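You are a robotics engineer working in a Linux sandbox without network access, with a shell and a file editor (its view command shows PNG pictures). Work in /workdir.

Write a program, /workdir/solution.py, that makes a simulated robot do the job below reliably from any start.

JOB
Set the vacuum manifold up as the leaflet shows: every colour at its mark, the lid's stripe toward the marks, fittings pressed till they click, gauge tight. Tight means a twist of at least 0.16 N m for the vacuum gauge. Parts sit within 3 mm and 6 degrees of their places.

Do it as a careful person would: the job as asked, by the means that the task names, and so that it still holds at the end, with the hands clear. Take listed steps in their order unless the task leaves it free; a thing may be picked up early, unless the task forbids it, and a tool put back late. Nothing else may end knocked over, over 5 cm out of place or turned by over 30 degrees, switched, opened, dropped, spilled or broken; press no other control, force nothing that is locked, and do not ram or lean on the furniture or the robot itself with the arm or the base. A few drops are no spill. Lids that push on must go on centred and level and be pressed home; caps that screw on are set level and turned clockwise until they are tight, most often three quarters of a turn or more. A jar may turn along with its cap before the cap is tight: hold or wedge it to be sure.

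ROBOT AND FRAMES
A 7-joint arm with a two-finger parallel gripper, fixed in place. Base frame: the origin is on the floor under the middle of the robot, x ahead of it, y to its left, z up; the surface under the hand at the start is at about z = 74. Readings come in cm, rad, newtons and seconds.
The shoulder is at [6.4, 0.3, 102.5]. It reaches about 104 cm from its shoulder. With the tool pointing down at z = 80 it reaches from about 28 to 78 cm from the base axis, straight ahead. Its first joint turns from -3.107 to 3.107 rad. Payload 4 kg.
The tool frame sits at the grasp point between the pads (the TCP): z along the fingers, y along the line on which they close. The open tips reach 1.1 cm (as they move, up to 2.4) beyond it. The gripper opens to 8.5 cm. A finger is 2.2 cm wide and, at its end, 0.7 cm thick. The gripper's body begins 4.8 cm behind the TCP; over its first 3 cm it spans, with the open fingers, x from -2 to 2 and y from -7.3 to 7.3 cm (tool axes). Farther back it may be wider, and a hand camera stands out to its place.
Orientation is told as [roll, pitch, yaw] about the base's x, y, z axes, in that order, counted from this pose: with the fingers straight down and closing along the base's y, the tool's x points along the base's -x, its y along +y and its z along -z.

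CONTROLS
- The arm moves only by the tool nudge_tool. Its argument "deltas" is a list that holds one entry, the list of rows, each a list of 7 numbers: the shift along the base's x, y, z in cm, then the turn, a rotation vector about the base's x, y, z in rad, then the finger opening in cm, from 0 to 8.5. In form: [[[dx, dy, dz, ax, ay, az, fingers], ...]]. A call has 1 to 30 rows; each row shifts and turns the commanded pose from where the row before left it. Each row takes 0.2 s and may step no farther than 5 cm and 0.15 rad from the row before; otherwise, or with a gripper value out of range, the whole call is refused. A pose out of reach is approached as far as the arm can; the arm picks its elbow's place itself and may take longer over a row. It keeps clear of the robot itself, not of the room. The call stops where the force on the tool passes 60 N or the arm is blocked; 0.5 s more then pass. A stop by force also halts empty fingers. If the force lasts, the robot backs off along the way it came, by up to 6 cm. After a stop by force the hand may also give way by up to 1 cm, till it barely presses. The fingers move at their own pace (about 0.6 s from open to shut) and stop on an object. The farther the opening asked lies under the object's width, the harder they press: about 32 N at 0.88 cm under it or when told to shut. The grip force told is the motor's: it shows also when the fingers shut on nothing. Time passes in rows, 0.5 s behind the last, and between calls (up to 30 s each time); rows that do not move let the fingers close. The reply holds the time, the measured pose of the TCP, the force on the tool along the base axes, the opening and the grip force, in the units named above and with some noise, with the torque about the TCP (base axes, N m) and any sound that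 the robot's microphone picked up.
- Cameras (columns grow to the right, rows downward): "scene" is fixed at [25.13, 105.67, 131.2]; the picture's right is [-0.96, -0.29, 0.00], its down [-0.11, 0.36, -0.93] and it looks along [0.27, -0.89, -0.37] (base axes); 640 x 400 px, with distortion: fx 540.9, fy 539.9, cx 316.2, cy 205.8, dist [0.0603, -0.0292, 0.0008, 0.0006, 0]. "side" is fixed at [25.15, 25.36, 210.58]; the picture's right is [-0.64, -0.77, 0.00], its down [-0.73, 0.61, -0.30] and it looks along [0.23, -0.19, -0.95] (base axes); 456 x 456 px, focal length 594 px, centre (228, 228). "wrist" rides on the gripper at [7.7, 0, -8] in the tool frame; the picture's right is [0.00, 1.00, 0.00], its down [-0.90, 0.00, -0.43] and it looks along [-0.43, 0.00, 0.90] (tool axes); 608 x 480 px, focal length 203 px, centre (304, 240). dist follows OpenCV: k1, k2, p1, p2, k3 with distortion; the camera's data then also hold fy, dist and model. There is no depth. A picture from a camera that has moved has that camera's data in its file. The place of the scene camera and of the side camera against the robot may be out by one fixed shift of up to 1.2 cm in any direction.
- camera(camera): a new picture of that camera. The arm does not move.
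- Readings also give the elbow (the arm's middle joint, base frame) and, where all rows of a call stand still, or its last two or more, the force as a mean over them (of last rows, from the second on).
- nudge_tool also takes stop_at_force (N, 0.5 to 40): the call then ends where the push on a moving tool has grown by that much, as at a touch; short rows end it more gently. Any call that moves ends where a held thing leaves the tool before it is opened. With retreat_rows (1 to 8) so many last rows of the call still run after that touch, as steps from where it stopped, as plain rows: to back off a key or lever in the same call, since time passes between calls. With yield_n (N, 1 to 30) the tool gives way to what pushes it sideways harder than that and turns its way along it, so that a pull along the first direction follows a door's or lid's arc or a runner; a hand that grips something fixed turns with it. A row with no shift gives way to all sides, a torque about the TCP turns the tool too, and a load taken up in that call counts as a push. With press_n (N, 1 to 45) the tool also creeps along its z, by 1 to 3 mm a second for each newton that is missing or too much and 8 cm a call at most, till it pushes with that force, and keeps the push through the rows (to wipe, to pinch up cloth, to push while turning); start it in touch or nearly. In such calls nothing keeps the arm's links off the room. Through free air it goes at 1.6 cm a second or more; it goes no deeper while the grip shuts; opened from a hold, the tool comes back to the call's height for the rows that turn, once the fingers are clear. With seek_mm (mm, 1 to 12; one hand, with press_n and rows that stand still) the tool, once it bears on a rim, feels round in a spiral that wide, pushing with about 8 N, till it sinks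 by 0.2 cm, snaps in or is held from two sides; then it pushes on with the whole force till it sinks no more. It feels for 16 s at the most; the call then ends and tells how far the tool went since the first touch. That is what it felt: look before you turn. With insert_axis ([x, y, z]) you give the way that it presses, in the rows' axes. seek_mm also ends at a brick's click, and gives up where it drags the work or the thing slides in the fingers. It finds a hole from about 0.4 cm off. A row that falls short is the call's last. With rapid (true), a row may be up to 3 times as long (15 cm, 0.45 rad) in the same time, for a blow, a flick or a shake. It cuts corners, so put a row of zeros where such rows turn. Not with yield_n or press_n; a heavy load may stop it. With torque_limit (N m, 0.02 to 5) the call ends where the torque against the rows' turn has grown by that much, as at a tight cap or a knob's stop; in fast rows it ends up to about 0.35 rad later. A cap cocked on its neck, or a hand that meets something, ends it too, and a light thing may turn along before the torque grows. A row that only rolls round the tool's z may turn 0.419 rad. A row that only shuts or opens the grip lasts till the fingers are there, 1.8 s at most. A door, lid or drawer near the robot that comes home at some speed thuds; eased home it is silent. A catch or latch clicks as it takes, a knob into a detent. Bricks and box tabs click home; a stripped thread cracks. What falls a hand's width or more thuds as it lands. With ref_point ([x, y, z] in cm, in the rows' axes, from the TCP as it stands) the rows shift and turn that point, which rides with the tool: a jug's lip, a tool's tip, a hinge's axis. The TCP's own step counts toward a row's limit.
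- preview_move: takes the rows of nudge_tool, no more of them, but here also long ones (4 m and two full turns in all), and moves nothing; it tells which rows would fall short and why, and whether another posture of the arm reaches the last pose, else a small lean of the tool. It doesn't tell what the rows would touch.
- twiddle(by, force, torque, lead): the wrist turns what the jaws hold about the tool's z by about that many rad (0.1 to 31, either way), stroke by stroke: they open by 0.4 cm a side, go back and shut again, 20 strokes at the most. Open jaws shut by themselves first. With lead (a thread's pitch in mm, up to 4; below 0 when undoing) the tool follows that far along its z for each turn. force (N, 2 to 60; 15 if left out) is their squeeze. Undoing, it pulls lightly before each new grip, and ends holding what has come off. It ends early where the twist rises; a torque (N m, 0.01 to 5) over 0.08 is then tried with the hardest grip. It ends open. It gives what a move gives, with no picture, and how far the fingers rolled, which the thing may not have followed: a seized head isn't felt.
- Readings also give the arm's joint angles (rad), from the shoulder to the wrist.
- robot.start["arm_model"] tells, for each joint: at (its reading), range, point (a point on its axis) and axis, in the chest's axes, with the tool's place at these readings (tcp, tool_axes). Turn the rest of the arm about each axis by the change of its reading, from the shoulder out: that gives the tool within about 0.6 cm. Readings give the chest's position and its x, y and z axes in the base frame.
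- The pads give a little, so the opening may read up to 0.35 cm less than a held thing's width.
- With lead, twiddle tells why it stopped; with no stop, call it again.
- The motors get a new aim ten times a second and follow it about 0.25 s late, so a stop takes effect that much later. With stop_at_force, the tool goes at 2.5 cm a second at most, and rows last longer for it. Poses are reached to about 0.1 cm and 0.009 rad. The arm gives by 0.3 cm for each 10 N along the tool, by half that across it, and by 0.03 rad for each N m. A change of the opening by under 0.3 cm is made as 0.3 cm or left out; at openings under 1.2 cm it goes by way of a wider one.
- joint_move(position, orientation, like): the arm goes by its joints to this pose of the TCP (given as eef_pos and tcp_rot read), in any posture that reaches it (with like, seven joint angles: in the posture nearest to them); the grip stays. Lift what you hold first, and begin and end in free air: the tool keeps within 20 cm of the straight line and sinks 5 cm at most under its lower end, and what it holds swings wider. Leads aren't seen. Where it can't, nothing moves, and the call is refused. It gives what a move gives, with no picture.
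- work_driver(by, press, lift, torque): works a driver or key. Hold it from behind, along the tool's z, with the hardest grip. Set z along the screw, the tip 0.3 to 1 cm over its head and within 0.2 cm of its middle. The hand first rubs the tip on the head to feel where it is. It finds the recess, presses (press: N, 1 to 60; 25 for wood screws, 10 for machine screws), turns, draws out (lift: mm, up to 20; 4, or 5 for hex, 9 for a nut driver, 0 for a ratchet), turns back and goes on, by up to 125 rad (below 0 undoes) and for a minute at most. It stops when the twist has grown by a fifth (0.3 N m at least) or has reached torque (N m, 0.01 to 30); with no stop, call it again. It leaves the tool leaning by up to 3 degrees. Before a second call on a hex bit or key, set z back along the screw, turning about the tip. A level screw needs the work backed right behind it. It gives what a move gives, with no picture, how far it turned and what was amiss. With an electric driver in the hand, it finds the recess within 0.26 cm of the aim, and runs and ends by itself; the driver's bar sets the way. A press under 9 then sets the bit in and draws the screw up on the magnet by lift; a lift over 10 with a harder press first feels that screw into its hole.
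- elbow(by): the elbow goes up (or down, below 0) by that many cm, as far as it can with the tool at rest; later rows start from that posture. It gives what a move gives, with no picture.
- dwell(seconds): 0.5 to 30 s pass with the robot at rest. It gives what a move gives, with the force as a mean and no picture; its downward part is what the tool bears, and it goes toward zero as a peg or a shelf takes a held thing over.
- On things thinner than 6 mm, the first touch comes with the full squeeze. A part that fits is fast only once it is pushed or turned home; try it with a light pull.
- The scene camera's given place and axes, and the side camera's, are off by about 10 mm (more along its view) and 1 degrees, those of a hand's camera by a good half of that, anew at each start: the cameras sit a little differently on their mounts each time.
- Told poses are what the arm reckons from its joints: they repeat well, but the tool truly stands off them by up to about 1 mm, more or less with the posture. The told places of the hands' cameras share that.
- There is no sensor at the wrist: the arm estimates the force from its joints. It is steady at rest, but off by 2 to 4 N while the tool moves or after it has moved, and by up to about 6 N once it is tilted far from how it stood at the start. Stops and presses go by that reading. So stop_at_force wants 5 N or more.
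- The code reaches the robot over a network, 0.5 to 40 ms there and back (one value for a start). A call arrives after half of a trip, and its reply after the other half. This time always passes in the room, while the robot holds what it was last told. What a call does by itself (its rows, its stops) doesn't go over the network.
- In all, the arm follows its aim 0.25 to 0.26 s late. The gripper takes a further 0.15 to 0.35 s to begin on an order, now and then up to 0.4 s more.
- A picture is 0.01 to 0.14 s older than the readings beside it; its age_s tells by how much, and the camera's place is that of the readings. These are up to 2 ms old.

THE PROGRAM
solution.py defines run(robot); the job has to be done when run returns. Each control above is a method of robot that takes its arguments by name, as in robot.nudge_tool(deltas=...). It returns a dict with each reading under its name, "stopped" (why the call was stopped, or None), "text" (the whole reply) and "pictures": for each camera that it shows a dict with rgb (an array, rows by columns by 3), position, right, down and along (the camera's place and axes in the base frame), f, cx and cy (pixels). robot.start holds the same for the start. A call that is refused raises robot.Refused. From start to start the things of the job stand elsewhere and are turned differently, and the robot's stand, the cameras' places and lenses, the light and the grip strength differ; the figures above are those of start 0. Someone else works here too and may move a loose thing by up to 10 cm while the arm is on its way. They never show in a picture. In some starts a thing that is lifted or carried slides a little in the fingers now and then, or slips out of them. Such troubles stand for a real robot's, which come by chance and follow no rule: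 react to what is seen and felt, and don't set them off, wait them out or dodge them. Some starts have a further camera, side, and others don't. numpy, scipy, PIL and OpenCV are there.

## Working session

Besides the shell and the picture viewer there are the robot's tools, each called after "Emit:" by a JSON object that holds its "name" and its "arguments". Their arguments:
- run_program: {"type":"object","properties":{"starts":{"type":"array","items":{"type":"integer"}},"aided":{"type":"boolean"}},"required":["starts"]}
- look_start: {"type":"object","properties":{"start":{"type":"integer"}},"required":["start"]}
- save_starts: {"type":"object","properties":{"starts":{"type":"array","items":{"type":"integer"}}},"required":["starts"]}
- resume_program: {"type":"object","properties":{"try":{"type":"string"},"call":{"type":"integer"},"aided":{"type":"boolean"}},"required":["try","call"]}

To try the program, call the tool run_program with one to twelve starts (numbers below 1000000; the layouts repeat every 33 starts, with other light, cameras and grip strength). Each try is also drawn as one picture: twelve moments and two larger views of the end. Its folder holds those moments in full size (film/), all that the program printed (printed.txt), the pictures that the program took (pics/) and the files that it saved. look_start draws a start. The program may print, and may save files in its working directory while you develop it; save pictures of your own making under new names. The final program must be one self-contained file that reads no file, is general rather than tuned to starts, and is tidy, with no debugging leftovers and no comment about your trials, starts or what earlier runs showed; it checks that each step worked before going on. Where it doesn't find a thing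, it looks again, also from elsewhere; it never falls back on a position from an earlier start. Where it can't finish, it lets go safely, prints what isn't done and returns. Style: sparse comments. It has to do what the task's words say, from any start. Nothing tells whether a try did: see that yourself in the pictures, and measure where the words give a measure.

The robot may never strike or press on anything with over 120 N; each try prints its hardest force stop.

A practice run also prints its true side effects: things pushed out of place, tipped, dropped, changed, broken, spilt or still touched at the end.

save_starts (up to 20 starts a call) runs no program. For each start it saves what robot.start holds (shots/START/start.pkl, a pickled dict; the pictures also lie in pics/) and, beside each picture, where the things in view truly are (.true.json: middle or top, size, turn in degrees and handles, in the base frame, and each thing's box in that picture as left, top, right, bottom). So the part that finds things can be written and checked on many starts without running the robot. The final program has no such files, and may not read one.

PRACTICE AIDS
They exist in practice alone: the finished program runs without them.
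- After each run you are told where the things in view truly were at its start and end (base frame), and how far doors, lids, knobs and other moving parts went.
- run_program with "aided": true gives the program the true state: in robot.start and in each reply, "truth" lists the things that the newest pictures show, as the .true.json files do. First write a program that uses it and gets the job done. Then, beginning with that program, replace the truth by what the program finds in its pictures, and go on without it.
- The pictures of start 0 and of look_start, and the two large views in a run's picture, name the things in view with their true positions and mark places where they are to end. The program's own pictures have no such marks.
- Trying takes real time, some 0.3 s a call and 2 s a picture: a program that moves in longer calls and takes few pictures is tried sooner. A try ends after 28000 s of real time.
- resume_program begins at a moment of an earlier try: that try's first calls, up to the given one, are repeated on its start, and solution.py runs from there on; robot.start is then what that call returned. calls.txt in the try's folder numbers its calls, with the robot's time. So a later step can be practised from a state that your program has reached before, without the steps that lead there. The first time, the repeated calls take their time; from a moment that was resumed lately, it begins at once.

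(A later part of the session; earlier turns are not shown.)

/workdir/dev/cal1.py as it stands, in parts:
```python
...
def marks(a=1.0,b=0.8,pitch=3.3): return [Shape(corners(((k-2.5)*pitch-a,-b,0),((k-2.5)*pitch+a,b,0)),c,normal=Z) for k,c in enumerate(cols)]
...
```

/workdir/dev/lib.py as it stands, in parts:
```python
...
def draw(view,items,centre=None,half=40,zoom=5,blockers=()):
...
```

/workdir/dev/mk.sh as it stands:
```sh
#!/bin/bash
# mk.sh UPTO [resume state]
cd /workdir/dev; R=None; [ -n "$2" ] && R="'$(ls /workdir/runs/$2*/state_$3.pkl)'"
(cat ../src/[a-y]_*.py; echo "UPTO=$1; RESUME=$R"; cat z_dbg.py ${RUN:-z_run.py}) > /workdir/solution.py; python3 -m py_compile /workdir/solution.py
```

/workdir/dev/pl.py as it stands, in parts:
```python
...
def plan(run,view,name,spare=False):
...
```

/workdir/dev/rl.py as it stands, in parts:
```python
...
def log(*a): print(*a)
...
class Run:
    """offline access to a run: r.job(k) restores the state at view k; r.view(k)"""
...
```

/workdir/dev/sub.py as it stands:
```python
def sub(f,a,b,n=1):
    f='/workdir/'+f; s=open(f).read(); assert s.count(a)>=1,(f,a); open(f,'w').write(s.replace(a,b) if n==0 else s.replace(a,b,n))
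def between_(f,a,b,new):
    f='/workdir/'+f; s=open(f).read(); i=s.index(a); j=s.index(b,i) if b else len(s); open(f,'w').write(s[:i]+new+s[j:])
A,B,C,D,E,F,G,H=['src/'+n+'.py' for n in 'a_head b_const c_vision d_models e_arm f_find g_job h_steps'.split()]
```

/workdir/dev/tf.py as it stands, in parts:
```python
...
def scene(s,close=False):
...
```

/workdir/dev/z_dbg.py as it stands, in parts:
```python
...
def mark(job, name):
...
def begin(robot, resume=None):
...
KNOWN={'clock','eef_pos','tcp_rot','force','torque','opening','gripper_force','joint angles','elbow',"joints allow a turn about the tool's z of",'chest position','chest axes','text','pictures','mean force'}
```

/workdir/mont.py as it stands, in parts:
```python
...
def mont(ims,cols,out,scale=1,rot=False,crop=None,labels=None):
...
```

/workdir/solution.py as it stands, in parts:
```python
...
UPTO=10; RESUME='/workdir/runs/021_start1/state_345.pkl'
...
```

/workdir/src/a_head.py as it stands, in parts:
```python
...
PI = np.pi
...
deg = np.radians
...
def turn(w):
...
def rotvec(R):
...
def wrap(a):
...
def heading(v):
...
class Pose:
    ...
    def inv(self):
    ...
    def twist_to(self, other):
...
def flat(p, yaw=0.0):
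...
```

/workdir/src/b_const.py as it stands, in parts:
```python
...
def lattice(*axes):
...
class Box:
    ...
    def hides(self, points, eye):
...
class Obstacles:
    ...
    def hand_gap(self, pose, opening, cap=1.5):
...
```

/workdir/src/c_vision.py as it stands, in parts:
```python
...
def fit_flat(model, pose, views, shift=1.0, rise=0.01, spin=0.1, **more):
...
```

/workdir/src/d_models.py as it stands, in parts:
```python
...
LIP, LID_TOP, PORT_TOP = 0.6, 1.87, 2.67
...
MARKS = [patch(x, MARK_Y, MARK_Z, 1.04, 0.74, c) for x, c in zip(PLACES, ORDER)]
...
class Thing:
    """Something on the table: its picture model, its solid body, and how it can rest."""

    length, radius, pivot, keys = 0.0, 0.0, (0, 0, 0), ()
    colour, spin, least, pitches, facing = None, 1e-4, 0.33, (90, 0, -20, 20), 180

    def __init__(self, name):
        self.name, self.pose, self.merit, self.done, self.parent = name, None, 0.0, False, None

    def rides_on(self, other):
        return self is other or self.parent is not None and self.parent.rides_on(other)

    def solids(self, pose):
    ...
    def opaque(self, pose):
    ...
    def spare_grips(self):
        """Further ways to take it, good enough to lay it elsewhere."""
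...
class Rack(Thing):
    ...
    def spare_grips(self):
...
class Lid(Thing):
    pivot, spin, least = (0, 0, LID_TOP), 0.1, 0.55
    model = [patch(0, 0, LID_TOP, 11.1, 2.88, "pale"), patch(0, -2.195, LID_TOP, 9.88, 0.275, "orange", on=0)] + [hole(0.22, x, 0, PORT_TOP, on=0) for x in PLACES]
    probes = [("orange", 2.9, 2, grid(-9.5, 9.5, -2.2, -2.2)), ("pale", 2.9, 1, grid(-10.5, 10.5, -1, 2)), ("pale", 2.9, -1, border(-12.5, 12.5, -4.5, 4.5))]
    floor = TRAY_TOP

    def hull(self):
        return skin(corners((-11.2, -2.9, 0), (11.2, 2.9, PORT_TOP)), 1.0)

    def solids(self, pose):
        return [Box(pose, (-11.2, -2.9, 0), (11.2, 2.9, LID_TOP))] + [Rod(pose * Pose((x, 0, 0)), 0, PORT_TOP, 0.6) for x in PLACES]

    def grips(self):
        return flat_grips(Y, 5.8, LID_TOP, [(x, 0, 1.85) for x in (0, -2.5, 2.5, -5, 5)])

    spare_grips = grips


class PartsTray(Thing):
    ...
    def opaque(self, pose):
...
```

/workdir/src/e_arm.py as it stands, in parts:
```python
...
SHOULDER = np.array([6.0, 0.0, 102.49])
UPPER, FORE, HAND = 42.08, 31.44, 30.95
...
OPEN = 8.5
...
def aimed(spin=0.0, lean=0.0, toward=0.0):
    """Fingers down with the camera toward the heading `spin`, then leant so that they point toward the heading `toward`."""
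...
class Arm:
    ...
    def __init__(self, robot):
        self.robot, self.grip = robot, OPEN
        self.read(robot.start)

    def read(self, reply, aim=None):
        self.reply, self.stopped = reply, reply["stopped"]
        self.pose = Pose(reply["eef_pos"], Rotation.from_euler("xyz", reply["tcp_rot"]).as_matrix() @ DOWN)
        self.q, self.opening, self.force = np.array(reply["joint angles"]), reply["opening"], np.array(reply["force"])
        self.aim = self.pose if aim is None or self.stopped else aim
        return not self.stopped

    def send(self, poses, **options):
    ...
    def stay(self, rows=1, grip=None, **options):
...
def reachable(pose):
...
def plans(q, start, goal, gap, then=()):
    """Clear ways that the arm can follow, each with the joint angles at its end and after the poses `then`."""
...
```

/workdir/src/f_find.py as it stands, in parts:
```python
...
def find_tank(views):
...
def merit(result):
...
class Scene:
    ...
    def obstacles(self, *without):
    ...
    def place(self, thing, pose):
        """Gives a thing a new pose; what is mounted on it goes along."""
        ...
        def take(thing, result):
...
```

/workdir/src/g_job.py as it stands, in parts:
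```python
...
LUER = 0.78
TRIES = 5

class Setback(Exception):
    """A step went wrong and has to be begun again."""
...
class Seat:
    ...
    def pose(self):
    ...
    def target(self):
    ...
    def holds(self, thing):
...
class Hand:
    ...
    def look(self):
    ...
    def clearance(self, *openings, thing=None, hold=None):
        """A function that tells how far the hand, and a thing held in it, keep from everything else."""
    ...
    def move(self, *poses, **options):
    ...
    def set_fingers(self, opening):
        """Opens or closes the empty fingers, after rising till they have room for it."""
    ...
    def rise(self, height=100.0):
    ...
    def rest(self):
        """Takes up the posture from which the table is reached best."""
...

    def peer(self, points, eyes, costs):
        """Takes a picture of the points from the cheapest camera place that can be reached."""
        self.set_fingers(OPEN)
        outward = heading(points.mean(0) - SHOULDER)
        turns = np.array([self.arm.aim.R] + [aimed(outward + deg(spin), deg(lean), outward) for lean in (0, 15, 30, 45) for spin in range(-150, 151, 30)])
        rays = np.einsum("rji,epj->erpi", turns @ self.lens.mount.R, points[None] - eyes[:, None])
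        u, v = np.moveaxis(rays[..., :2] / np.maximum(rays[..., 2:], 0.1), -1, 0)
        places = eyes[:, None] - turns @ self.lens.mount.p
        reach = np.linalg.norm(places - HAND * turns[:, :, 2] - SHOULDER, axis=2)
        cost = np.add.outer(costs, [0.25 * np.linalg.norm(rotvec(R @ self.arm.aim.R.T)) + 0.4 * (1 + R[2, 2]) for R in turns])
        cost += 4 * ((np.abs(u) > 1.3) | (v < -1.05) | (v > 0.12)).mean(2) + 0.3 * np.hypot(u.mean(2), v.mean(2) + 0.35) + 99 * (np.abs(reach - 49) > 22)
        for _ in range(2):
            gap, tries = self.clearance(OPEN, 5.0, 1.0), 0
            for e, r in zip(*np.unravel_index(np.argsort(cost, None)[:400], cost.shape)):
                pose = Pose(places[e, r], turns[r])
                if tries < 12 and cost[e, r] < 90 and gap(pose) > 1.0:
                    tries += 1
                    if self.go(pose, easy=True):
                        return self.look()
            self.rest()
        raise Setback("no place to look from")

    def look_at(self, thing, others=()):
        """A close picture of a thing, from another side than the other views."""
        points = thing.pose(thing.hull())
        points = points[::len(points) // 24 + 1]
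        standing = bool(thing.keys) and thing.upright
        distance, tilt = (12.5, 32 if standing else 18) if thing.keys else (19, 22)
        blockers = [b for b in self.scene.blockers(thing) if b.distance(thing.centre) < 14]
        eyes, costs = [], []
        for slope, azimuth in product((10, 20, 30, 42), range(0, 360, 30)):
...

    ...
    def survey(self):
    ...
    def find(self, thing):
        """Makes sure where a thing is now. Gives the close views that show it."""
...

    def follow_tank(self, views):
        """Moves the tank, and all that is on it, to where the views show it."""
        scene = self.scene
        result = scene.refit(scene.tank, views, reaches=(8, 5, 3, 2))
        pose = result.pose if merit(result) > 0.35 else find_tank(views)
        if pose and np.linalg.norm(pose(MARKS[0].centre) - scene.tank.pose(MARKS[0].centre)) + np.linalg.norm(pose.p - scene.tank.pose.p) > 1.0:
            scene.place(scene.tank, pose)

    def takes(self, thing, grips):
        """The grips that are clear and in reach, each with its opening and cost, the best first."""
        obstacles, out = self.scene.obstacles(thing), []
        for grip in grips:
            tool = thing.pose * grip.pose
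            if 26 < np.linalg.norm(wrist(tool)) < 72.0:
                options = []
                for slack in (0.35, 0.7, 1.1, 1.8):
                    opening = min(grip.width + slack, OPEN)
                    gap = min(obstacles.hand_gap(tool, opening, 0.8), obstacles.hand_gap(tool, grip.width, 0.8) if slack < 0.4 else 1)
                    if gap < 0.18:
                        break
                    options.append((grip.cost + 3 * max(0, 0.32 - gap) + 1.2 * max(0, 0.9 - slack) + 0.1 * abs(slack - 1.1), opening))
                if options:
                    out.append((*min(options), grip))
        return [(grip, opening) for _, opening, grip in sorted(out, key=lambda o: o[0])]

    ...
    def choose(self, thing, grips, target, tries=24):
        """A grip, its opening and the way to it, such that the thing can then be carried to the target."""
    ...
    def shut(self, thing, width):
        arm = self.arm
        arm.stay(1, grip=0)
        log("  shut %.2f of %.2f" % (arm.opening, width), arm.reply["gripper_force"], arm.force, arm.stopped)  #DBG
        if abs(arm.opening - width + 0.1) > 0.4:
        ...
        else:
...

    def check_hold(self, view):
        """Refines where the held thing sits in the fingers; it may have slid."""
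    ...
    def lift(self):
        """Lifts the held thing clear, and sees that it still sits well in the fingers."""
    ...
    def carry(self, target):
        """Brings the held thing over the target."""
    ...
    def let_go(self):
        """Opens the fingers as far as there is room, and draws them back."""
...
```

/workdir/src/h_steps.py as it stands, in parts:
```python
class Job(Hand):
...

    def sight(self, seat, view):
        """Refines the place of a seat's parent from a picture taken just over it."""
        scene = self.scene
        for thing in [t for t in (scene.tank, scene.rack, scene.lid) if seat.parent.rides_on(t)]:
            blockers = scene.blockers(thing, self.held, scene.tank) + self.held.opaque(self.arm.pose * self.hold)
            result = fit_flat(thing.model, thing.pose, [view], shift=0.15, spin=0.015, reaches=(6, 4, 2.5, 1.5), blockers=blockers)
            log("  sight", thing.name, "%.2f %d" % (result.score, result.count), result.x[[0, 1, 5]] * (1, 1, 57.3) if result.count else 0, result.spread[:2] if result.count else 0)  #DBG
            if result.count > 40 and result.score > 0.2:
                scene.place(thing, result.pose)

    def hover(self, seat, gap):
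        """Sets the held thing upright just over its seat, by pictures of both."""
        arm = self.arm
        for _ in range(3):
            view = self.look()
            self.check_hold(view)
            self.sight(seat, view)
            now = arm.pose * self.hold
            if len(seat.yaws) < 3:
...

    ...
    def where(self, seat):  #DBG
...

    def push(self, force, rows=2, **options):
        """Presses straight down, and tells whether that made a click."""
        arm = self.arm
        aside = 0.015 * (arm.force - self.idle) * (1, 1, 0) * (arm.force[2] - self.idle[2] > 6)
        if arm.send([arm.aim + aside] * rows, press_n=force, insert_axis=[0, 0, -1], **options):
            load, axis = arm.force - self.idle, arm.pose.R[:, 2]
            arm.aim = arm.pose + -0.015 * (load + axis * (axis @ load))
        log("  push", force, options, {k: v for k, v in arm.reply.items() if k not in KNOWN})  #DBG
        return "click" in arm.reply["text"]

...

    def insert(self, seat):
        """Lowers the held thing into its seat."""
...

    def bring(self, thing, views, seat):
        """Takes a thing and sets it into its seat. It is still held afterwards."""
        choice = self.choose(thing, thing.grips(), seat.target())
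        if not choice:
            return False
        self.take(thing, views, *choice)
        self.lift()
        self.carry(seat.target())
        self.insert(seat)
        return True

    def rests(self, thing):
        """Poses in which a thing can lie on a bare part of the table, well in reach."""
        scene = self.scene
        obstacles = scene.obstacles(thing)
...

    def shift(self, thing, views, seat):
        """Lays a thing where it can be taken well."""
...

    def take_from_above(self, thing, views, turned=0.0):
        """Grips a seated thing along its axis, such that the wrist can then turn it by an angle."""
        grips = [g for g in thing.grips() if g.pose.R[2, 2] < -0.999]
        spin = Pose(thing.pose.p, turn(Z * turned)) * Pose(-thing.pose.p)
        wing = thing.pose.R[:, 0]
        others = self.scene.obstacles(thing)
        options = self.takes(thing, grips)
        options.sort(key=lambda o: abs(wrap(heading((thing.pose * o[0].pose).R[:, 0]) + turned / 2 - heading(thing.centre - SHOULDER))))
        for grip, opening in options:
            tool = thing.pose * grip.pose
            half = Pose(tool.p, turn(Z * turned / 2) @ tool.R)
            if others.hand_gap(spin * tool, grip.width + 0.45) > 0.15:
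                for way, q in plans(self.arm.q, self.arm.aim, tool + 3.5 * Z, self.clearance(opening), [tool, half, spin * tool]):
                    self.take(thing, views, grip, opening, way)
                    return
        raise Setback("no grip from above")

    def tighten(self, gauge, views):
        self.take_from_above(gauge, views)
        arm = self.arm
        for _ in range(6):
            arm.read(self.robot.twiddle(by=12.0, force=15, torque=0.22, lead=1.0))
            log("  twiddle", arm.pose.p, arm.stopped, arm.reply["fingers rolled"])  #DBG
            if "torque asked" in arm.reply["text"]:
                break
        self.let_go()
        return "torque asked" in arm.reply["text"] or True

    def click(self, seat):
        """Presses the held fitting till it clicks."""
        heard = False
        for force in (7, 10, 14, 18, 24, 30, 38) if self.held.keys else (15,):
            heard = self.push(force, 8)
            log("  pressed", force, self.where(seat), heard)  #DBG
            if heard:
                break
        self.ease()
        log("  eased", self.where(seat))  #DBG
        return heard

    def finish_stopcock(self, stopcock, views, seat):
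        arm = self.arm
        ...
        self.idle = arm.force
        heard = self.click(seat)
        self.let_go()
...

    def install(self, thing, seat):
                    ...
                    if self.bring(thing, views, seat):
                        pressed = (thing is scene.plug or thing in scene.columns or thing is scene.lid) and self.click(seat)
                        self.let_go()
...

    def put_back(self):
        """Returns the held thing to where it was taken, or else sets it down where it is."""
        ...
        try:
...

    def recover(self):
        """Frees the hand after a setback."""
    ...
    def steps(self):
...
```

```bash
cd /workdir; awk '$1>=365 && $1<=373 || $1>=450 && $1<=464' runs/025_start1/replies.txt | sed 's/| joint angles.*chest axes: [^|]*//; s/| gripper_force[^|]*//' | cut -c1-250 | grep -v camera; grep -n "^45[7-9]\|^46[01]" runs/025_start1/calls.txt | cut -c1-250
```

```text
365 nudge_tool {} 1 clock: 678.0 | eef_pos: [68.93, -7.16, 87.5] | tcp_rot: [0.001, -0.012, -1.616] | force: [-1.1, 0.1, 0.2] | torque: [-0.04, -0.29, 0.12] | opening: 5.8 
366 nudge_tool {'stop_at_force': 6} 6 clock: 679.7 | eef_pos: [68.89, -7.18, 86.45] | tcp_rot: [0.001, -0.01, -1.616] | force: [-0.5, -0.1, 0.9] | torque: [0.01, -0.27, 0.16] | opening: 5.8 
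367 nudge_tool {'press_n': 15, 'insert_axis': [0, 0, -1]} 8 clock: 681.8 | eef_pos: [68.89, -7.17, 86.4] | tcp_rot: [0.002, -0.005, -1.614] | force: [-3.6, -0.4, 13.0] | mean force: [-3.52, -0.44, 11.12] | torque: [0.28, 0.23, 0.16] | opening: 5.8 
368 nudge_tool {} 1 clock: 682.5 | eef_pos: [68.89, -7.17, 86.4] | tcp_rot: [0.002, -0.005, -1.614] | force: [-2.6, -0.3, 9.1] | torque: [0.26, 0.02, 0.17] | opening: 5.8 
369 nudge_tool {} 1 clock: 683.3 | eef_pos: [68.88, -7.17, 86.4] | tcp_rot: [0.005, -0.005, -1.614] | force: [-0.1, -0.2, 6.5] | torque: [0.25, -0.07, 0.15] | opening: 5.8 
370 nudge_tool {} 1 clock: 684.0 | eef_pos: [68.84, -7.18, 86.4] | tcp_rot: [0.006, -0.005, -1.618] | force: [0.9, -0.2, 4.1] | torque: [0.23, -0.13, 0.05] | opening: 5.8 
371 nudge_tool {} 1 clock: 684.7 | eef_pos: [68.83, -7.18, 86.4] | tcp_rot: [0.004, -0.005, -1.618] | force: [0.4, -0.4, 3.0] | torque: [0.24, -0.19, 0.05] | opening: 5.8 
372 nudge_tool {} 1 clock: 685.7 | eef_pos: [68.8, -7.16, 86.29] | tcp_rot: [0.005, -0.014, -1.609] | force: [0.0, 0.3, 2.6] | mean force: [0.13, -0.04, 2.73] | torque: [-0.05, -0.15, 0.1] | opening: 7.24 
373 nudge_tool {} 2 clock: 686.6 | eef_pos: [68.81, -7.16, 86.32] | tcp_rot: [0.005, -0.014, -1.609] | force: [0.0, 0.2, 2.6] | mean force: [0.01, 0.25, 2.57] | torque: [-0.05, -0.15, 0.1] | opening: 7.24 
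451 nudge_tool {'press_n': 7, 'insert_axis': [0, 0, -1]} 8 clock: 801.6 | eef_pos: [69.23, 0.92, 90.4] | tcp_rot: [-0.002, -0.002, 3.095] | force: [-1.9, 1.3, 7.0] | mean force: [-1.75, 1.24, 6.45] | torque: [-0.27, -0.24, 0.12] | opening: 1.12 
452 nudge_tool {'press_n': 10, 'insert_axis': [0, 0, -1]} 8 clock: 803.7 | eef_pos: [69.24, 0.93, 90.39] | tcp_rot: [-0.002, -0.002, 3.095] | force: [-2.7, 1.2, 9.7] | mean force: [-2.66, 1.2, 9.37] | torque: [-0.27, -0.22, 0.13] | opening: 1.12 
453 nudge_tool {'press_n': 14, 'insert_axis': [0, 0, -1]} 8 clock: 805.8 | eef_pos: [69.22, 0.94, 90.38] | tcp_rot: [-0.002, 0.007, 3.094] | force: [-2.3, 1.2, 13.4] | mean force: [-2.4, 1.15, 13.54] | torque: [-0.21, -0.2, 0.09] | opening: 1.12 
454 nudge_tool {'press_n': 18, 'insert_axis': [0, 0, -1]} 8 clock: 807.9 | eef_pos: [69.24, 0.97, 90.38] | tcp_rot: [-0.002, 0.009, 3.094] | force: [-3.7, 1.1, 17.4] | mean force: [-3.69, 1.1, 17.54] | torque: [-0.21, -0.15, 0.08] | opening: 1.12 
455 nudge_tool {'press_n': 24, 'insert_axis': [0, 0, -1]} 8 clock: 810.0 | eef_pos: [69.25, 0.98, 90.36] | tcp_rot: [-0.002, 0.014, 3.094] | force: [-4.0, 1.5, 23.2] | mean force: [-4.07, 1.49, 23.16] | torque: [-0.2, -0.12, 0.08] | opening: 1.12 
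456 nudge_tool {'press_n': 30, 'insert_axis': [0, 0, -1]} 8 clock: 812.1 | eef_pos: [69.28, 0.97, 90.25] | tcp_rot: [-0.004, 0.017, 3.095] | force: [-6.6, 1.3, 29.6] | mean force: [-6.54, 1.36, 29.02] | torque: [-0.19, -0.11, 0.1] | opening: 1.12 | h
457 nudge_tool {'press_n': 38, 'insert_axis': [0, 0, -1]} 8 clock: 814.2 | eef_pos: [69.27, 1.0, 90.16] | tcp_rot: [-0.004, 0.024, 3.094] | force: [-8.9, 1.6, 38.3] | mean force: [-8.53, 1.68, 37.18] | torque: [-0.22, -0.09, 0.1] | opening: 1.12 
458 nudge_tool {} 3 clock: 815.4 | eef_pos: [69.26, 1.0, 90.17] | tcp_rot: [-0.004, 0.024, 3.094] | force: [-0.9, 1.1, 22.9] | torque: [-0.21, -0.31, 0.05] | opening: 1.12 
459 nudge_tool {} 1 clock: 816.1 | eef_pos: [69.26, 1.0, 90.17] | tcp_rot: [-0.004, 0.023, 3.094] | force: [1.6, 1.1, 16.2] | torque: [-0.21, -0.38, 0.07] | opening: 1.12 
460 nudge_tool {} 1 clock: 816.8 | eef_pos: [69.24, 1.0, 90.17] | tcp_rot: [-0.003, 0.019, 3.094] | force: [2.9, 1.3, 12.7] | torque: [-0.21, -0.36, 0.08] | opening: 1.12 
461 nudge_tool {} 1 clock: 817.5 | eef_pos: [69.22, 1.0, 90.17] | tcp_rot: [-0.004, 0.014, 3.096] | force: [1.6, 1.4, 10.2] | torque: [-0.13, -0.33, 0.09] | opening: 1.12 
462 nudge_tool {} 1 clock: 819.0 | eef_pos: [69.22, 0.97, 90.17] | tcp_rot: [-0.004, 0.016, 3.096] | force: [-0.5, 0.4, 2.3] | mean force: [-0.48, 0.54, 2.49] | torque: [-0.11, -0.21, 0.08] | opening: 2.59 
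463 nudge_tool {} 2 clock: 820.0 | eef_pos: [69.22, 0.97, 90.17] | tcp_rot: [-0.004, 0.016, 3.096] | force: [-0.5, 0.4, 2.3] | mean force: [-0.5, 0.41, 2.31] | torque: [-0.1, -0.2, 0.07] | opening: 2.59 
464 nudge_tool {} 3 clock: 821.1 | eef_pos: [68.93, 0.93, 90.95] | tcp_rot: [0.002, 0.003, 3.096] | force: [-0.9, 0.0, 1.4] | torque: [-0.04, -0.29, -0.03] | opening: 2.59 
457:457 814.2 s nudge_tool
458:458 815.4 s nudge_tool
459:459 816.1 s nudge_tool
460:460 816.8 s nudge_tool
461:461 817.5 s nudge_tool
```

```bash
cd /workdir/dev; cat > /tmp/e7.py <<'E'
from sub import *
between_(H,"    def push(","    def insert(",'''    def push(self, force, rows=2, **options):
        """Presses straight down, giving way to the side load that the last press built up."""
        arm = self.arm
        aside = 0.015 * (arm.force - self.idle) * (1, 1, 0) * (arm.force[2] - self.idle[2] > 6)
        if arm.send([arm.aim + aside] * rows, press_n=float(force), insert_axis=[0, 0, -1], **options):
            arm.aim = arm.pose + -(arm.force - self.idle) * (0.015, 0.015, 0.06)
        log("  push", force, options, {k: v for k, v in arm.reply.items() if k not in KNOWN})  #DBG

''')
between_(H,"    def click(","    def finish_stopcock(",'''    def press(self, seat, forces=(15, 24, 30, 36, 44)):
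        """Presses the held thing ever harder till it clicks, then eases off. Tells whether it clicked."""
        for force in forces:
            if not self.arm.clicked:
                self.push(force, 7)
                log("  pressed", force, self.where(seat))  #DBG
        self.push(max(self.idle[2], 0) + 3, 8)
        log("  eased", self.where(seat))  #DBG
        return self.arm.clicked

''')
sub(E,'''        self.aim = self.pose if''','''        self.clicked |= any(sound in str(reply.get("heard")) for sound in ("snap", "click"))
        log("  HEARD", reply["heard"]) if "heard" in reply else 0  #DBG
        self.aim = self.pose if''')
sub(E,"self.robot, self.grip = robot, OPEN","self.robot, self.grip, self.clicked = robot, OPEN, False")
sub(G,"        arm.stay(1, grip=0)\n","        arm.clicked = False\n        arm.stay(1, grip=0)\n")
sub(H,"heard = self.click(seat)","heard = self.press(seat)")
sub(H,"pressed = (thing is scene.plug or thing in scene.columns or thing is scene.lid) and self.click(seat)","pressed = (thing is scene.plug or thing in scene.columns) and self.press(seat) or thing is scene.lid and self.press(seat, (15,))")
E
python3 - < /tmp/e7.py; grep -n "look" ../runs/025_start1/log.txt | tail -1; python3 - <<'E'
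from pl import *
r=Run('025_start1'); k=len(r.S)-1
r,j,t,seat=plan('025_start1',k,'yellow stopcock')
sp=t.spare_grips(); print(len(sp),len(j.takes(t,sp)))
for o in j.scene.things:
    if o.pose and o.keys and np.linalg.norm(o.centre-t.centre)<8: print(o.name,j.scene.parts_tray.pose.inv()(o.centre),o.pose.R[:,2],o.pose.R[:,0])
mont([r.draw(k,'yellow stopcock',(130,100),2),r.draw(k-1,'yellow stopcock',(130,100),2)],2,'/workdir/v/a.png')
E
```

```text
145: 494   854   look 41
194 grips 0 takes 0.2s
False 0.2s
372 0
blue column [4.1  7.98 1.87] [-0.46 -0.89  0.02] [ 0.81 -0.41  0.42]
yellow stopcock [2.92 3.69 1.83] [-0.94 -0.34 -0.01] [ 0.32 -0.89 -0.33]
blue stopcock [-2.46  3.96  1.75] [ 0.23 -0.97 -0.  ] [ 0.96  0.23 -0.15]
```

View /workdir/v/a.png

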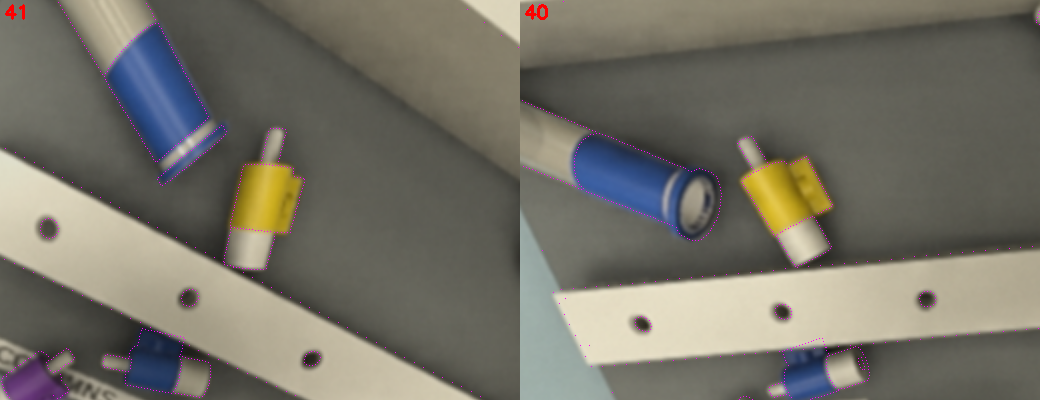

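```bash
cd /workdir/dev; cat > /tmp/e8.py <<'E'
from sub import *
between_(G,"    def peer(","    def look_at(",'''    def peer(self, points, eyes, costs):
        """Takes a picture of the points from the cheapest camera place that can be reached."""
        if not self.held:
            self.set_fingers(OPEN)
        outward = heading(points.mean(0) - SHOULDER)
        turns = np.array([self.arm.aim.R] + [aimed(outward + deg(spin), deg(lean), outward) for lean in (0, 15, 30, 45) for spin in range(-150, 151, 30)])
        rays = np.einsum("rji,epj->erpi", turns @ self.lens.mount.R, points[None] - eyes[:, None])
        u, v = np.moveaxis(rays[..., :2] / np.maximum(rays[..., 2:], 0.1), -1, 0)
        hidden = (np.abs(u) > 1.3) | (v < -1.05) | (v > 0.12)
        for solid in self.held.opaque(self.hold) if self.held else ():
            hidden |= solid.hides(self.lens.mount(rays), self.lens.mount.p)
        places = eyes[:, None] - turns @ self.lens.mount.p
        reach = np.linalg.norm(places - HAND * turns[:, :, 2] - SHOULDER, axis=2)
        cost = np.add.outer(costs, [0.25 * np.linalg.norm(rotvec(R @ self.arm.aim.R.T)) + 0.4 * (1 + R[2, 2]) for R in turns])
        cost += 4 * hidden.mean(2) + 0.3 * np.hypot(u.mean(2), v.mean(2) + 0.35) + 99 * (np.abs(reach - 49) > 22)
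        for _ in range(2):
            gap = self.clearance(self.width, thing=self.held, hold=self.hold) if self.held else self.clearance(OPEN, 5.0, 1.0)
            tries = 0
            for e, r in zip(*np.unravel_index(np.argsort(cost, None)[:400], cost.shape)):
                pose = Pose(places[e, r], turns[r])
                if tries < 12 and cost[e, r] < 90 and gap(pose) > 1.0:
                    tries += 1
                    if self.go(pose, easy=not self.held):
                        return self.look()
            if not self.held:
                self.rest()
        raise Setback("no place to look from")

''')
between_(G,"    def follow_tank(","    def takes(",'''    def follow_tank(self, views):
        """Sees whether the tank has been moved, and if so takes its new place. Tells whether the views show it."""
        scene = self.scene
        result = fit_flat(MARKS, scene.tank.pose, views, reaches=(8, 5, 3, 2), blockers=scene.blockers(scene.tank, self.held) + self.load())
        pose = result.pose if merit(result) > 0.35 else find_tank(views)
        log("  tank %.2f" % merit(result), pose and pose.p - scene.tank.pose.p)  #DBG
        if pose and np.abs(pose.twist_to(scene.tank.pose) * (1, 1, 1, 0, 0, 10)).max() > 0.4:
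            scene.place(scene.tank, pose)
        return bool(pose)

    def load(self):
        return self.held.opaque(self.arm.pose * self.hold) if self.held else []

    def check_tank(self):
        """Looks at the marks, to be sure where the tank stands."""
        tank = self.scene.tank
        for height in (19, 27, 33):
            eyes = lattice([-6, 0, 6], [-8, -11, -14], [height, height + 3]).reshape(-1, 3)
            if self.follow_tank([self.peer(tank.pose([mark.centre for mark in MARKS]), tank.pose(eyes), np.abs(eyes[:, 1]) / 20)]):
                return
        raise Setback("the tank is not to be seen")

''')
between_(H,"    def sight(","    def hover(",'''    def sight(self, seat, view):
        """Refines the place of a seat's parent from a picture taken just over it. Tells whether it is still about there."""
        scene, there = self.scene, True
        for thing in [t for t in (scene.tank, scene.rack, scene.lid) if seat.parent.rides_on(t)]:
            blockers = scene.blockers(thing, self.held, scene.tank) + self.load()
            result = fit_flat(thing.model, thing.pose, [view], shift=0.15, spin=0.015, reaches=(6, 4, 2.5, 1.5), blockers=blockers)
            if result.count > 40 and result.score < 1.3 * thing.sure:
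                wider = fit_flat(thing.model, thing.pose, [view], shift=0.6, spin=0.04, reaches=(16, 10, 6, 4, 2.5, 1.5), blockers=blockers)
                result = wider if wider.score > 1.3 * result.score else result
            log("  sight", thing.name, "%.2f %d" % (result.score, result.count), result.x[[0, 1, 5]] * (1, 1, 57.3) if result.count else 0)  #DBG
            if result.count > 40:
                there = result.score > thing.sure
                if there:
                    scene.place(thing, result.pose)
        return there

''')
sub(D,'''colour, spin, least, pitches, facing = None, 1e-4, 0.33, (90, 0, -20, 20), 180''','''colour, spin, least, sure, pitches, facing = None, 1e-4, 0.33, 0.2, (90, 0, -20, 20), 180''')
sub(D,"pivot, spin, least = (0, 0, LID_TOP), 0.1, 0.55","pivot, spin, least, sure = (0, 0, LID_TOP), 0.1, 0.5, 0.33")
sub(H,'''            self.sight(seat, view)
''','''            if not self.sight(seat, view):
                self.rise(arm.aim.p[2] + 3)
                self.check_tank()
                self.carry(seat.target())
                view = self.look()
                if not self.sight(seat, view):
                    raise Setback("its place is not to be seen")
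''')
between_(H,"    def bring(","    def rests(",'''    def bring(self, thing, views, seat):
        """Takes a thing and sets it into its seat. It is still held afterwards."""
        choice = self.choose(thing, thing.grips(), seat.target())
        if not choice:
            return False
        self.take(thing, views, *choice)
        self.lift()
        if thing is self.scene.lid:
            self.check_tank()
        self.carry(seat.target())
        self.insert(seat)
        return True

''')
between_(H,"    def take_from_above(","    def put_back(",'''    def take_from_above(self, thing, views, turned=0.0):
        """Grips a seated thing along its axis, such that the wrist can then turn it by an angle."""
        grips = [g for g in thing.grips() if g.pose.R[2, 2] < -0.999]
        spin = Pose(thing.pose.p, turn(Z * turned)) * Pose(-thing.pose.p)
        others = self.scene.obstacles(thing)
        options = self.takes(thing, grips)
        options.sort(key=lambda o: abs(wrap(heading((thing.pose * o[0].pose).R[:, 0]) + turned / 2 - heading(thing.centre - SHOULDER))))
        for grip, opening in options:
            tool = thing.pose * grip.pose
            half = Pose(tool.p, turn(Z * turned / 2) @ tool.R)
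            if others.hand_gap(spin * tool, grip.width + 0.45) > 0.15:
                for way, _ in plans(self.arm.q, self.arm.aim, tool + 3.5 * Z, self.clearance(opening), [tool, half, spin * tool]):
                    self.take(thing, views, grip, opening, way)
                    self.idle = self.arm.force
                    return
        raise Setback("no grip from above")

    def tighten(self):
        """Screws the held gauge in. Tells whether it has become tight."""
        arm = self.arm
        for _ in range(6):
            arm.read(self.robot.twiddle(by=12.0, force=15, torque=0.22, lead=1.0))
            log("  twiddle", arm.pose.p, arm.stopped, arm.reply["fingers rolled"])  #DBG
            if "torque asked" in arm.reply["text"]:
                return True
        return False

    def press(self, seat, forces=(15, 24, 30, 36, 44)):
        """Presses the held thing ever harder till it clicks, then eases off. Tells whether it clicked."""
        for force in forces:
            if not self.arm.clicked:
                self.push(force, 7)
                log("  pressed", force, self.where(seat))  #DBG
        self.push(max(self.idle[2], 0) + 3, 8)
        log("  eased", self.where(seat))  #DBG
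        return self.arm.clicked

    def wing_error(self, pose):
        """The turn that would make a stopcock's wing point toward the marks."""
        return wrap(self.scene.tank.pose.yaw - PI / 2 - pose.yaw)

    def turn_wing(self):
        arm = self.arm
        for _ in range(3):
            angle = self.wing_error(arm.pose * self.hold)
            log("  turn %.1f" % np.degrees(angle))  #DBG
            if abs(angle) < 0.02:
                break
            axis = (arm.pose * self.hold).p
            self.move(*[Pose(axis, turn(Z * angle * t)) * Pose(-axis) * arm.aim for t in (0.5, 1)], swing=0.1)
            self.check_hold(self.look())

    def fasten(self, thing, views, seat):
        """Takes a seated thing from above, and screws it tight or turns it right and presses it home."""
        stopcock = thing in self.scene.stopcocks
        self.take_from_above(thing, views, self.wing_error(thing.pose) * stopcock)
        if stopcock:
            self.turn_wing()
        fast = self.tighten() if thing is self.scene.gauge else thing.fast or self.press(seat)
        self.let_go()
        return fast

    def advance(self, thing, seat):
        """Looks at a thing and does what it needs next. Tells whether nothing was left to do."""
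        scene = self.scene
        views = self.find(thing)
        log("  at", thing.pose.p, thing.pose.R[:, 2], "yaw %.1f" % np.degrees(thing.pose.yaw), "merit %.2f" % thing.merit, "seat", seat.pose.p)  #DBG
        if not seat.holds(thing):
            thing.fast = False
            if self.bring(thing, views, seat):
                if thing is scene.plug or thing in scene.columns:
                    thing.fast = self.press(seat)
                elif thing is scene.lid:
                    self.press(seat, (12,))
                self.let_go()
            elif not (self.shift(thing, views, seat) or self.make_room(thing, seat)):
                raise Setback("no grip")
        elif thing.keys and thing not in scene.tubes and not thing.fast or thing in scene.stopcocks and abs(self.wing_error(thing.pose)) > 0.07:
            thing.fast = self.fasten(thing, views, seat)
        else:
            if thing is scene.rack and np.cos(thing.pose.yaw - scene.tank.pose.yaw) < 0:
                thing.pose = thing.pose * flat((0, 0, 0), PI)
            thing.done, thing.parent = True, seat.parent
        return thing.done

    def make_room(self, thing, seat):
        return False

    def install(self, thing, seat):
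        for attempt in range(TRIES):
            try:
                log(thing.name, "attempt", attempt)  #DBG
                if self.advance(thing, seat):
                    return True
            except Setback as setback:
                log("  SETBACK", setback)  #DBG
                self.recover()
        return False

''')
sub(D,"self.name, self.pose, self.merit, self.done, self.parent = name, None, 0.0, False, None","self.name, self.pose, self.merit, self.fast, self.done, self.parent = name, None, 0.0, False, False, None")
sub(G,"TRIES = 5","TRIES = 6")
E
python3 - < /tmp/e8.py
cat > z_run.py <<'E'
def run(robot):
    job = begin(robot, RESUME)
    try:
        if not RESUME:
            job.survey(); mark(job, "survey")
            log("missing", [t.name for t in job.scene.things if not t.pose])
        for k, (thing, seat) in enumerate(job.steps()):
            if not thing.done and k < UPTO:
                ok = job.install(thing, seat); mark(job, thing.name + " " + str(ok))
                if not ok:
                    print("failed", thing.name)
                    if thing in (job.scene.rack, job.scene.lid): break
    except Exception:
        log(traceback.format_exc()); print(traceback.format_exc()[-150:])
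E
./mk.sh 8; python3 - <<'E'
from rl import *
import lib
r=Run('025_start1'); j=r.job(3); print(j.held.name)
class A: pass
def go(p,easy=False):
    gap=j.clearance(j.arm.opening,thing=j.held,hold=j.hold)
    ok=reachable(p) and gap(p)>0.9 and any(plans(j.arm.q,j.arm.aim,p,gap)); print(p.p,p.R[:,2],ok); return ok
j.go=go; j.look=lambda:r.view(3); j.follow_tank=lambda v:True
j.check_tank()
E
```

```text
lid
[68.5  -8.18 90.97] [ 0.5  -0.06 -0.87] True
```

Emit:
{"name": "run_program", "arguments": {"starts": [0,2,3,4,5,6,7,8,9,10,11]}}

```text
start 0: the simulator could not run this start; take another

start 2: the simulator could not run this start; take another

start 3: the simulator could not run this start; take another

start 4: the program ran to its end; ended at 1126 s after 590 calls; force stops 0; side effects: none; picture: runs/026_start4/film.png
truly, at the start (base frame, cm): manifold tank middle [60.8, 5.2, 79.1], turned -91.0 degrees; collection rack middle [68.5, -31.3, 79.0], turned -127.0 degrees; manifold lid middle [55.1, -31.6, 76.4], turned -82.0 degrees; red collection tube middle [61.7, 39.7, 79.2], turned -90.0 degrees; yellow collection tube middle [61.7, 27.1, 79.2], turned -90.0 degrees; green collection tube middle [61.7, 35.5, 79.2], turned -90.0 degrees; blue collection tube middle [61.7, 43.9, 79.2], turned -90.0 degrees; purple collection tube middle [61.7, 31.3, 79.2], turned -90.0 degrees; red stopcock middle [37.5, 35.2, 74.5], turned 17.0 degrees; red filter column middle [56.9, 26.5, 75.9], turned 158.0 degrees; yellow stopcock middle [61.9, 47.8, 74.9], turned 90.0 degrees; yellow filter column middle [53.7, 43.9, 78.9], turned -90.0 degrees; green stopcock middle [50.2, 36.0, 75.6], turned -58.0 degrees; green filter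 column middle [57.7, 46.2, 75.9], turned -11.0 degrees; blanking plug middle [47.8, -3.5, 74.6], turned -2.0 degrees; blue stopcock middle [48.7, 42.0, 75.6], turned 2.0 degrees
truly, at the end (base frame, cm): manifold tank middle [60.7, 4.7, 79.1], turned -91.0 degrees; collection rack middle [61.1, 8.0, 79.3], turned -91.0 degrees; manifold lid middle [61.0, 7.8, 84.9], turned -91.0 degrees; red collection tube middle [61.4, 16.2, 79.5], turned 44.0 degrees; yellow collection tube middle [61.3, 12.9, 79.5], turned 118.0 degrees; green collection tube middle [61.2, 9.6, 79.5], turned -22.0 degrees; blue collection tube middle [61.0, 3.1, 79.5], turned 104.0 degrees; purple collection tube middle [60.9, -0.3, 79.5], turned 59.0 degrees; red stopcock middle [37.5, 35.2, 74.5], turned 17.0 degrees; red filter column middle [56.9, 26.5, 75.9], turned 158.0 degrees; yellow stopcock middle [61.9, 47.8, 74.9], turned 90.0 degrees; yellow filter column middle [53.7, 43.9, 78.9], turned -90.0 degrees; green stopcock middle [50.2, 36.0, 75.6], turned -58.0 degrees; green filter column middle [57.7, 46.2, 75.9], turned -10.0 degrees; blanking plug middle [47.8, -3.5, 74.6], turned -2.0 degrees; blue stopcock middle [48.7, 42.0, 75.6], turned 2.0 degrees
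failed gauge

start 5: the program ran to its end; ended at 1728 s after 904 calls; force stops 0; side effects: none; picture: runs/026_start5/film.png
truly, at the start (base frame, cm): manifold tank middle [63.4, -5.0, 79.1], turned -68.0 degrees; collection rack middle [77.3, -37.5, 78.7], turned -35.0 degrees; manifold lid middle [59.5, -37.9, 76.4], turned -91.0 degrees; red collection tube middle [66.7, 29.7, 79.2], turned -90.0 degrees; yellow collection tube middle [66.7, 17.1, 79.2], turned -90.0 degrees; green collection tube middle [66.7, 25.5, 79.2], turned -90.0 degrees; blue collection tube middle [66.7, 33.9, 79.2], turned -90.0 degrees; purple collection tube middle [66.7, 21.3, 79.2], turned -90.0 degrees; red stopcock middle [67.7, 38.9, 74.5], turned 86.0 degrees; red filter column middle [58.7, 25.5, 78.9], turned -90.0 degrees; yellow stopcock middle [47.5, 36.2, 75.6], turned -9.0 degrees; yellow filter column middle [43.6, 35.9, 74.8], turned 171.0 degrees; green stopcock middle [54.9, 27.6, 75.6], turned -63.0 degrees; green filter column middle [44.2, 18.3, 75.3], turned 131.0 degrees; blanking plug middle [45.5, -21.1, 74.6], turned -72.0 degrees; blue stopcock middle [62.1, 38.3, 74.8], turned 52.0 degrees
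truly, at the end (base frame, cm): manifold tank middle [63.3, -5.0, 79.1], turned -67.0 degrees; collection rack middle [62.3, -2.0, 79.3], turned -68.0 degrees; manifold lid middle [62.3, -1.9, 84.9], turned -68.0 degrees; red collection tube middle [59.0, 5.7, 79.5], turned 68.0 degrees; yellow collection tube middle [60.5, 2.5, 79.5], turned 142.0 degrees; green collection tube middle [61.7, -0.4, 79.5], turned -143.0 degrees; blue collection tube middle [64.2, -6.5, 79.5], turned 98.0 degrees; purple collection tube middle [65.4, -9.6, 79.5], turned 67.0 degrees; red stopcock middle [67.7, 38.9, 74.5], turned 86.0 degrees; red filter column middle [58.7, 25.5, 78.9], turned -90.0 degrees; yellow stopcock middle [47.5, 36.2, 75.6], turned -9.0 degrees; yellow filter column middle [43.6, 35.9, 74.8], turned 171.0 degrees; green stopcock middle [54.9, 27.6, 75.6], turned -63.0 degrees; green filter column middle [44.2, 18.3, 75.3], turned 131.0 degrees; blanking plug middle [45.5, -21.1, 74.6], turned -72.0 degrees; blue stopcock middle [62.1, 38.3, 74.8], turned 52.0 degrees
failed gauge

start 6: the simulator could not run this start; take another

start 7: the program ran to its end; ended at 659 s after 310 calls; force stops 0; side effects: none; picture: runs/026_start7/film.png
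truly, at the start (base frame, cm): manifold tank middle [63.6, 0.6, 79.1], turned -84.0 degrees; collection rack middle [71.4, -31.2, 79.0], turned -92.0 degrees; manifold lid middle [60.0, -32.4, 76.4], turned -101.0 degrees; red collection tube middle [66.7, 34.7, 79.2], turned -90.0 degrees; yellow collection tube middle [66.7, 22.1, 79.2], turned -90.0 degrees; green collection tube middle [66.7, 30.5, 79.2], turned -90.0 degrees; blue collection tube middle [66.7, 38.9, 79.2], turned -90.0 degrees; purple collection tube middle [66.7, 26.3, 79.2], turned -90.0 degrees; red stopcock middle [50.4, 22.1, 77.1], turned -90.0 degrees; red filter column middle [63.3, 37.8, 75.9], turned -29.0 degrees; yellow stopcock middle [40.5, 30.9, 74.5], turned 169.0 degrees; yellow filter column middle [47.7, 37.4, 75.9], turned -9.0 degrees; green stopcock middle [46.7, 24.0, 75.6], turned 163.0 degrees; green filter column middle [63.2, 24.3, 75.9], turned -164.0 degrees; blanking plug middle [52.3, -22.3, 75.7], turned -100.0 degrees; blue stopcock middle [62.5, 30.0, 75.6], turned -47.0 degrees
truly, at the end (base frame, cm): manifold tank middle [63.5, 0.6, 79.1], turned -85.0 degrees; collection rack middle [63.4, 3.9, 79.3], turned -85.0 degrees; manifold lid middle [63.5, 3.7, 84.9], turned -85.0 degrees; red collection tube middle [62.5, 12.2, 79.5], turned -130.0 degrees; yellow collection tube middle [62.9, 8.9, 79.5], turned 66.0 degrees; green collection tube middle [63.2, 5.6, 79.5], turned -174.0 degrees; blue collection tube middle [63.8, -1.0, 79.5], turned -55.0 degrees; purple collection tube middle [64.1, -4.2, 79.5], turned 96.0 degrees; red stopcock middle [50.4, 22.1, 77.1], turned -90.0 degrees; red filter column middle [63.3, 37.8, 75.9], turned -28.0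 degrees; yellow stopcock middle [40.5, 30.9, 74.5], turned 169.0 degrees; yellow filter column middle [47.7, 37.4, 75.9], turned -9.0 degrees; green stopcock middle [46.7, 24.0, 75.6], turned 163.0 degrees; green filter column middle [63.2, 24.3, 75.9], turned -164.0 degrees; blanking plug middle [52.3, -22.5, 75.7], turned -91.0 degrees; blue stopcock middle [62.5, 30.0, 75.6], turned -47.0 degrees

start 8: the program did not end by itself; ended at 56 s after 35 calls; force stops 0; side effects: none; picture: runs/026_start8/film.png
truly, at the start (base frame, cm): manifold tank middle [61.0, -10.9, 79.1], turned -83.0 degrees; collection rack middle [65.6, -41.1, 79.0], turned -95.0 degrees; manifold lid middle [52.7, -43.1, 76.4], turned -87.0 degrees; red collection tube middle [61.7, 24.7, 79.2], turned -90.0 degrees; yellow collection tube middle [61.7, 12.1, 79.2], turned -90.0 degrees; green collection tube middle [61.7, 20.5, 79.2], turned -90.0 degrees; blue collection tube middle [61.7, 28.9, 79.2], turned -91.0 degrees; purple collection tube middle [61.7, 16.3, 79.2], turned -90.0 degrees; red stopcock middle [42.8, 22.0, 75.6], turned 2.0 degrees; red filter column middle [37.7, 31.5, 74.8], turned 176.0 degrees; yellow stopcock middle [37.1, 13.2, 74.5], turned 25.0 degrees; yellow filter column middle [43.4, 34.4, 75.2], turned 134.0 degrees; green stopcock middle [43.4, 27.0, 75.7], turned -28.0 degrees; green filter column middle [57.8, 32.1, 75.8], turned 143.0 degrees; blanking plug middle [45.0, -32.0, 75.7], turned -145.0 degrees; blue stopcock middle [38.0, 27.1, 74.6], turned -10.0 degrees
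truly, at the end (base frame, cm): manifold tank middle [61.0, -10.9, 79.1], turned -83.0 degrees; collection rack middle [65.6, -41.1, 79.0], turned -95.0 degrees; manifold lid middle [52.7, -43.1, 76.4], turned -87.0 degrees; red collection tube middle [61.7, 24.7, 79.2], turned -90.0 degrees; yellow collection tube middle [61.7, 12.1, 79.2], turned -90.0 degrees; green collection tube middle [61.7, 20.5, 79.2], turned -90.0 degrees; blue collection tube middle [61.7, 28.9, 79.2], turned -91.0 degrees; purple collection tube middle [61.7, 16.3, 79.2], turned -90.0 degrees; red stopcock middle [42.8, 22.0, 75.6], turned 2.0 degrees; red filter column middle [37.7, 31.5, 74.8], turned 176.0 degrees; yellow stopcock middle [37.1, 13.2, 74.5], turned 25.0 degrees; yellow filter column middle [43.4, 34.4, 75.2], turned 134.0 degrees; green stopcock middle [43.4, 27.0, 75.7], turned -28.0 degrees; green filter column middle [57.8, 32.1, 75.8], turned 143.0 degrees; blanking plug middle [45.0, -32.0, 75.7], turned -145.0 degrees; blue stopcock middle [38.0, 27.1, 74.6], turned -10.0 degrees

start 9: the program ran to its end; ended at 1601 s after 861 calls; force stops 0; side effects: none; picture: runs/026_start9/film.png
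truly, at the start (base frame, cm): manifold tank middle [61.7, -0.3, 79.1], turned -92.0 degrees; collection rack middle [65.5, -29.1, 79.0], turned -81.0 degrees; manifold lid middle [55.0, -30.6, 76.4], turned -96.0 degrees; red collection tube middle [61.7, 34.7, 79.2], turned -90.0 degrees; yellow collection tube middle [61.7, 22.1, 79.2], turned -90.0 degrees; green collection tube middle [61.7, 30.5, 79.2], turned -90.0 degrees; blue collection tube middle [61.7, 38.9, 79.2], turned -90.0 degrees; purple collection tube middle [61.7, 26.3, 79.2], turned -90.0 degrees; red stopcock middle [43.4, 31.2, 75.6], turned 16.0 degrees; red filter column middle [43.1, 39.0, 75.8], turned 0.0 degrees; yellow stopcock middle [38.7, 21.2, 74.5], turned -180.0 degrees; yellow filter column middle [50.7, 31.9, 75.9], turned 169.0 degrees; green stopcock middle [49.0, 24.2, 75.6], turned 58.0 degrees; green filter column middle [57.5, 31.4, 75.9], turned 174.0 degrees; blanking plug middle [37.6, -21.4, 74.6], turned -137.0 degrees; blue stopcock middle [47.2, 44.2, 74.5], turned -2.0 degrees
truly, at the end (base frame, cm): manifold tank middle [60.9, -0.4, 79.1], turned -95.0 degrees; collection rack middle [61.6, 2.7, 79.3], turned -95.0 degrees; manifold lid middle [61.6, 2.8, 84.9], turned -95.0 degrees; red collection tube middle [62.4, 11.0, 79.5], turned 85.0 degrees; yellow collection tube middle [62.2, 7.5, 79.5], turned 101.0 degrees; green collection tube middle [61.7, 4.3, 79.5], turned -5.0 degrees; blue collection tube middle [61.3, -2.3, 79.5], turned 87.0 degrees; purple collection tube middle [61.0, -5.6, 79.5], turned -50.0 degrees; red stopcock middle [43.4, 31.2, 75.6], turned 16.0 degrees; red filter column middle [43.1, 39.0, 75.8], turned 0.0 degrees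; yellow stopcock middle [38.7, 21.2, 74.5], turned -180.0 degrees; yellow filter column middle [50.7, 31.8, 75.9], turned 169.0 degrees; green stopcock middle [49.0, 24.2, 75.6], turned 58.0 degrees; green filter column middle [57.5, 31.4, 75.9], turned 174.0 degrees; blanking plug middle [37.6, -21.4, 74.6], turned -137.0 degrees; blue stopcock middle [47.2, 44.2, 74.5], turned -2.0 degrees
failed gauge

start 10: the simulator could not run this start; take another

start 11: the simulator could not run this start; take another
```

```bash
cd /workdir; cat > sm.sh <<'E'
#!/bin/bash
# sm.sh RUNPREFIX : one line per start
for d in $(ls -d /workdir/runs/$1* | sort -V); do echo "$(basename $d): $(grep -h 'MARK\|SETBACK\|missing \[.*\]$\|HEARD\|Error' $d/log.txt | grep -v searched | cut -c12- | sed -E 's/MARK (.*) True real [0-9]+/+\1/; s/MARK (.*) False real [0-9]+/FAIL(\1)/; s/MARK survey real/S/; s/  SETBACK /!/; s/; the commanded.*//; s/stopped in row [0-9]+: //; s/  HEARD /~/; s/(red|yellow|green|blue|purple) (t|s|c)(ube|topcock|olumn)/\1\U\2/g; s/ellow|reen|lue|urple//g' | uniq -c | sed -E 's/^ *1 //; s/^ *([0-9]+) /\1x/' | tr '\n' ' ') [$(grep MARK $d/log.txt | tail -1 | awk '{print $NF}')s]"; done
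E
chmod +x sm.sh; ./sm.sh 026
```

```text
026_start0:  [s]
026_start2:  [s]
026_start3:  [s]
026_start4: S 641 missing [] 2x!it has been moved !the held thing left the tool !not found FAIL(gauge) +rack +redT +yT +gT +bT +pT +lid  [1811s]
026_start5: S 101 missing [] !the held thing left the tool 3x!not found FAIL(gauge) !the fingers met something +rack +redT +yT +gT +bT +pT +lid  [2542s]
026_start6:  [s]
026_start7: S 608 missing ['redS'] +gauge +rack +redT +yT +gT +bT +pT +lid  [1179s]
026_start8:  [s]
026_start9: S 615 missing ['lid tray', 'pC'] !the held thing left the tool 3x!not found FAIL(gauge) +rack +redT +yT +gT +bT +pT +lid  [2282s]
026_start10:  [s]
026_start11:  [s]
```

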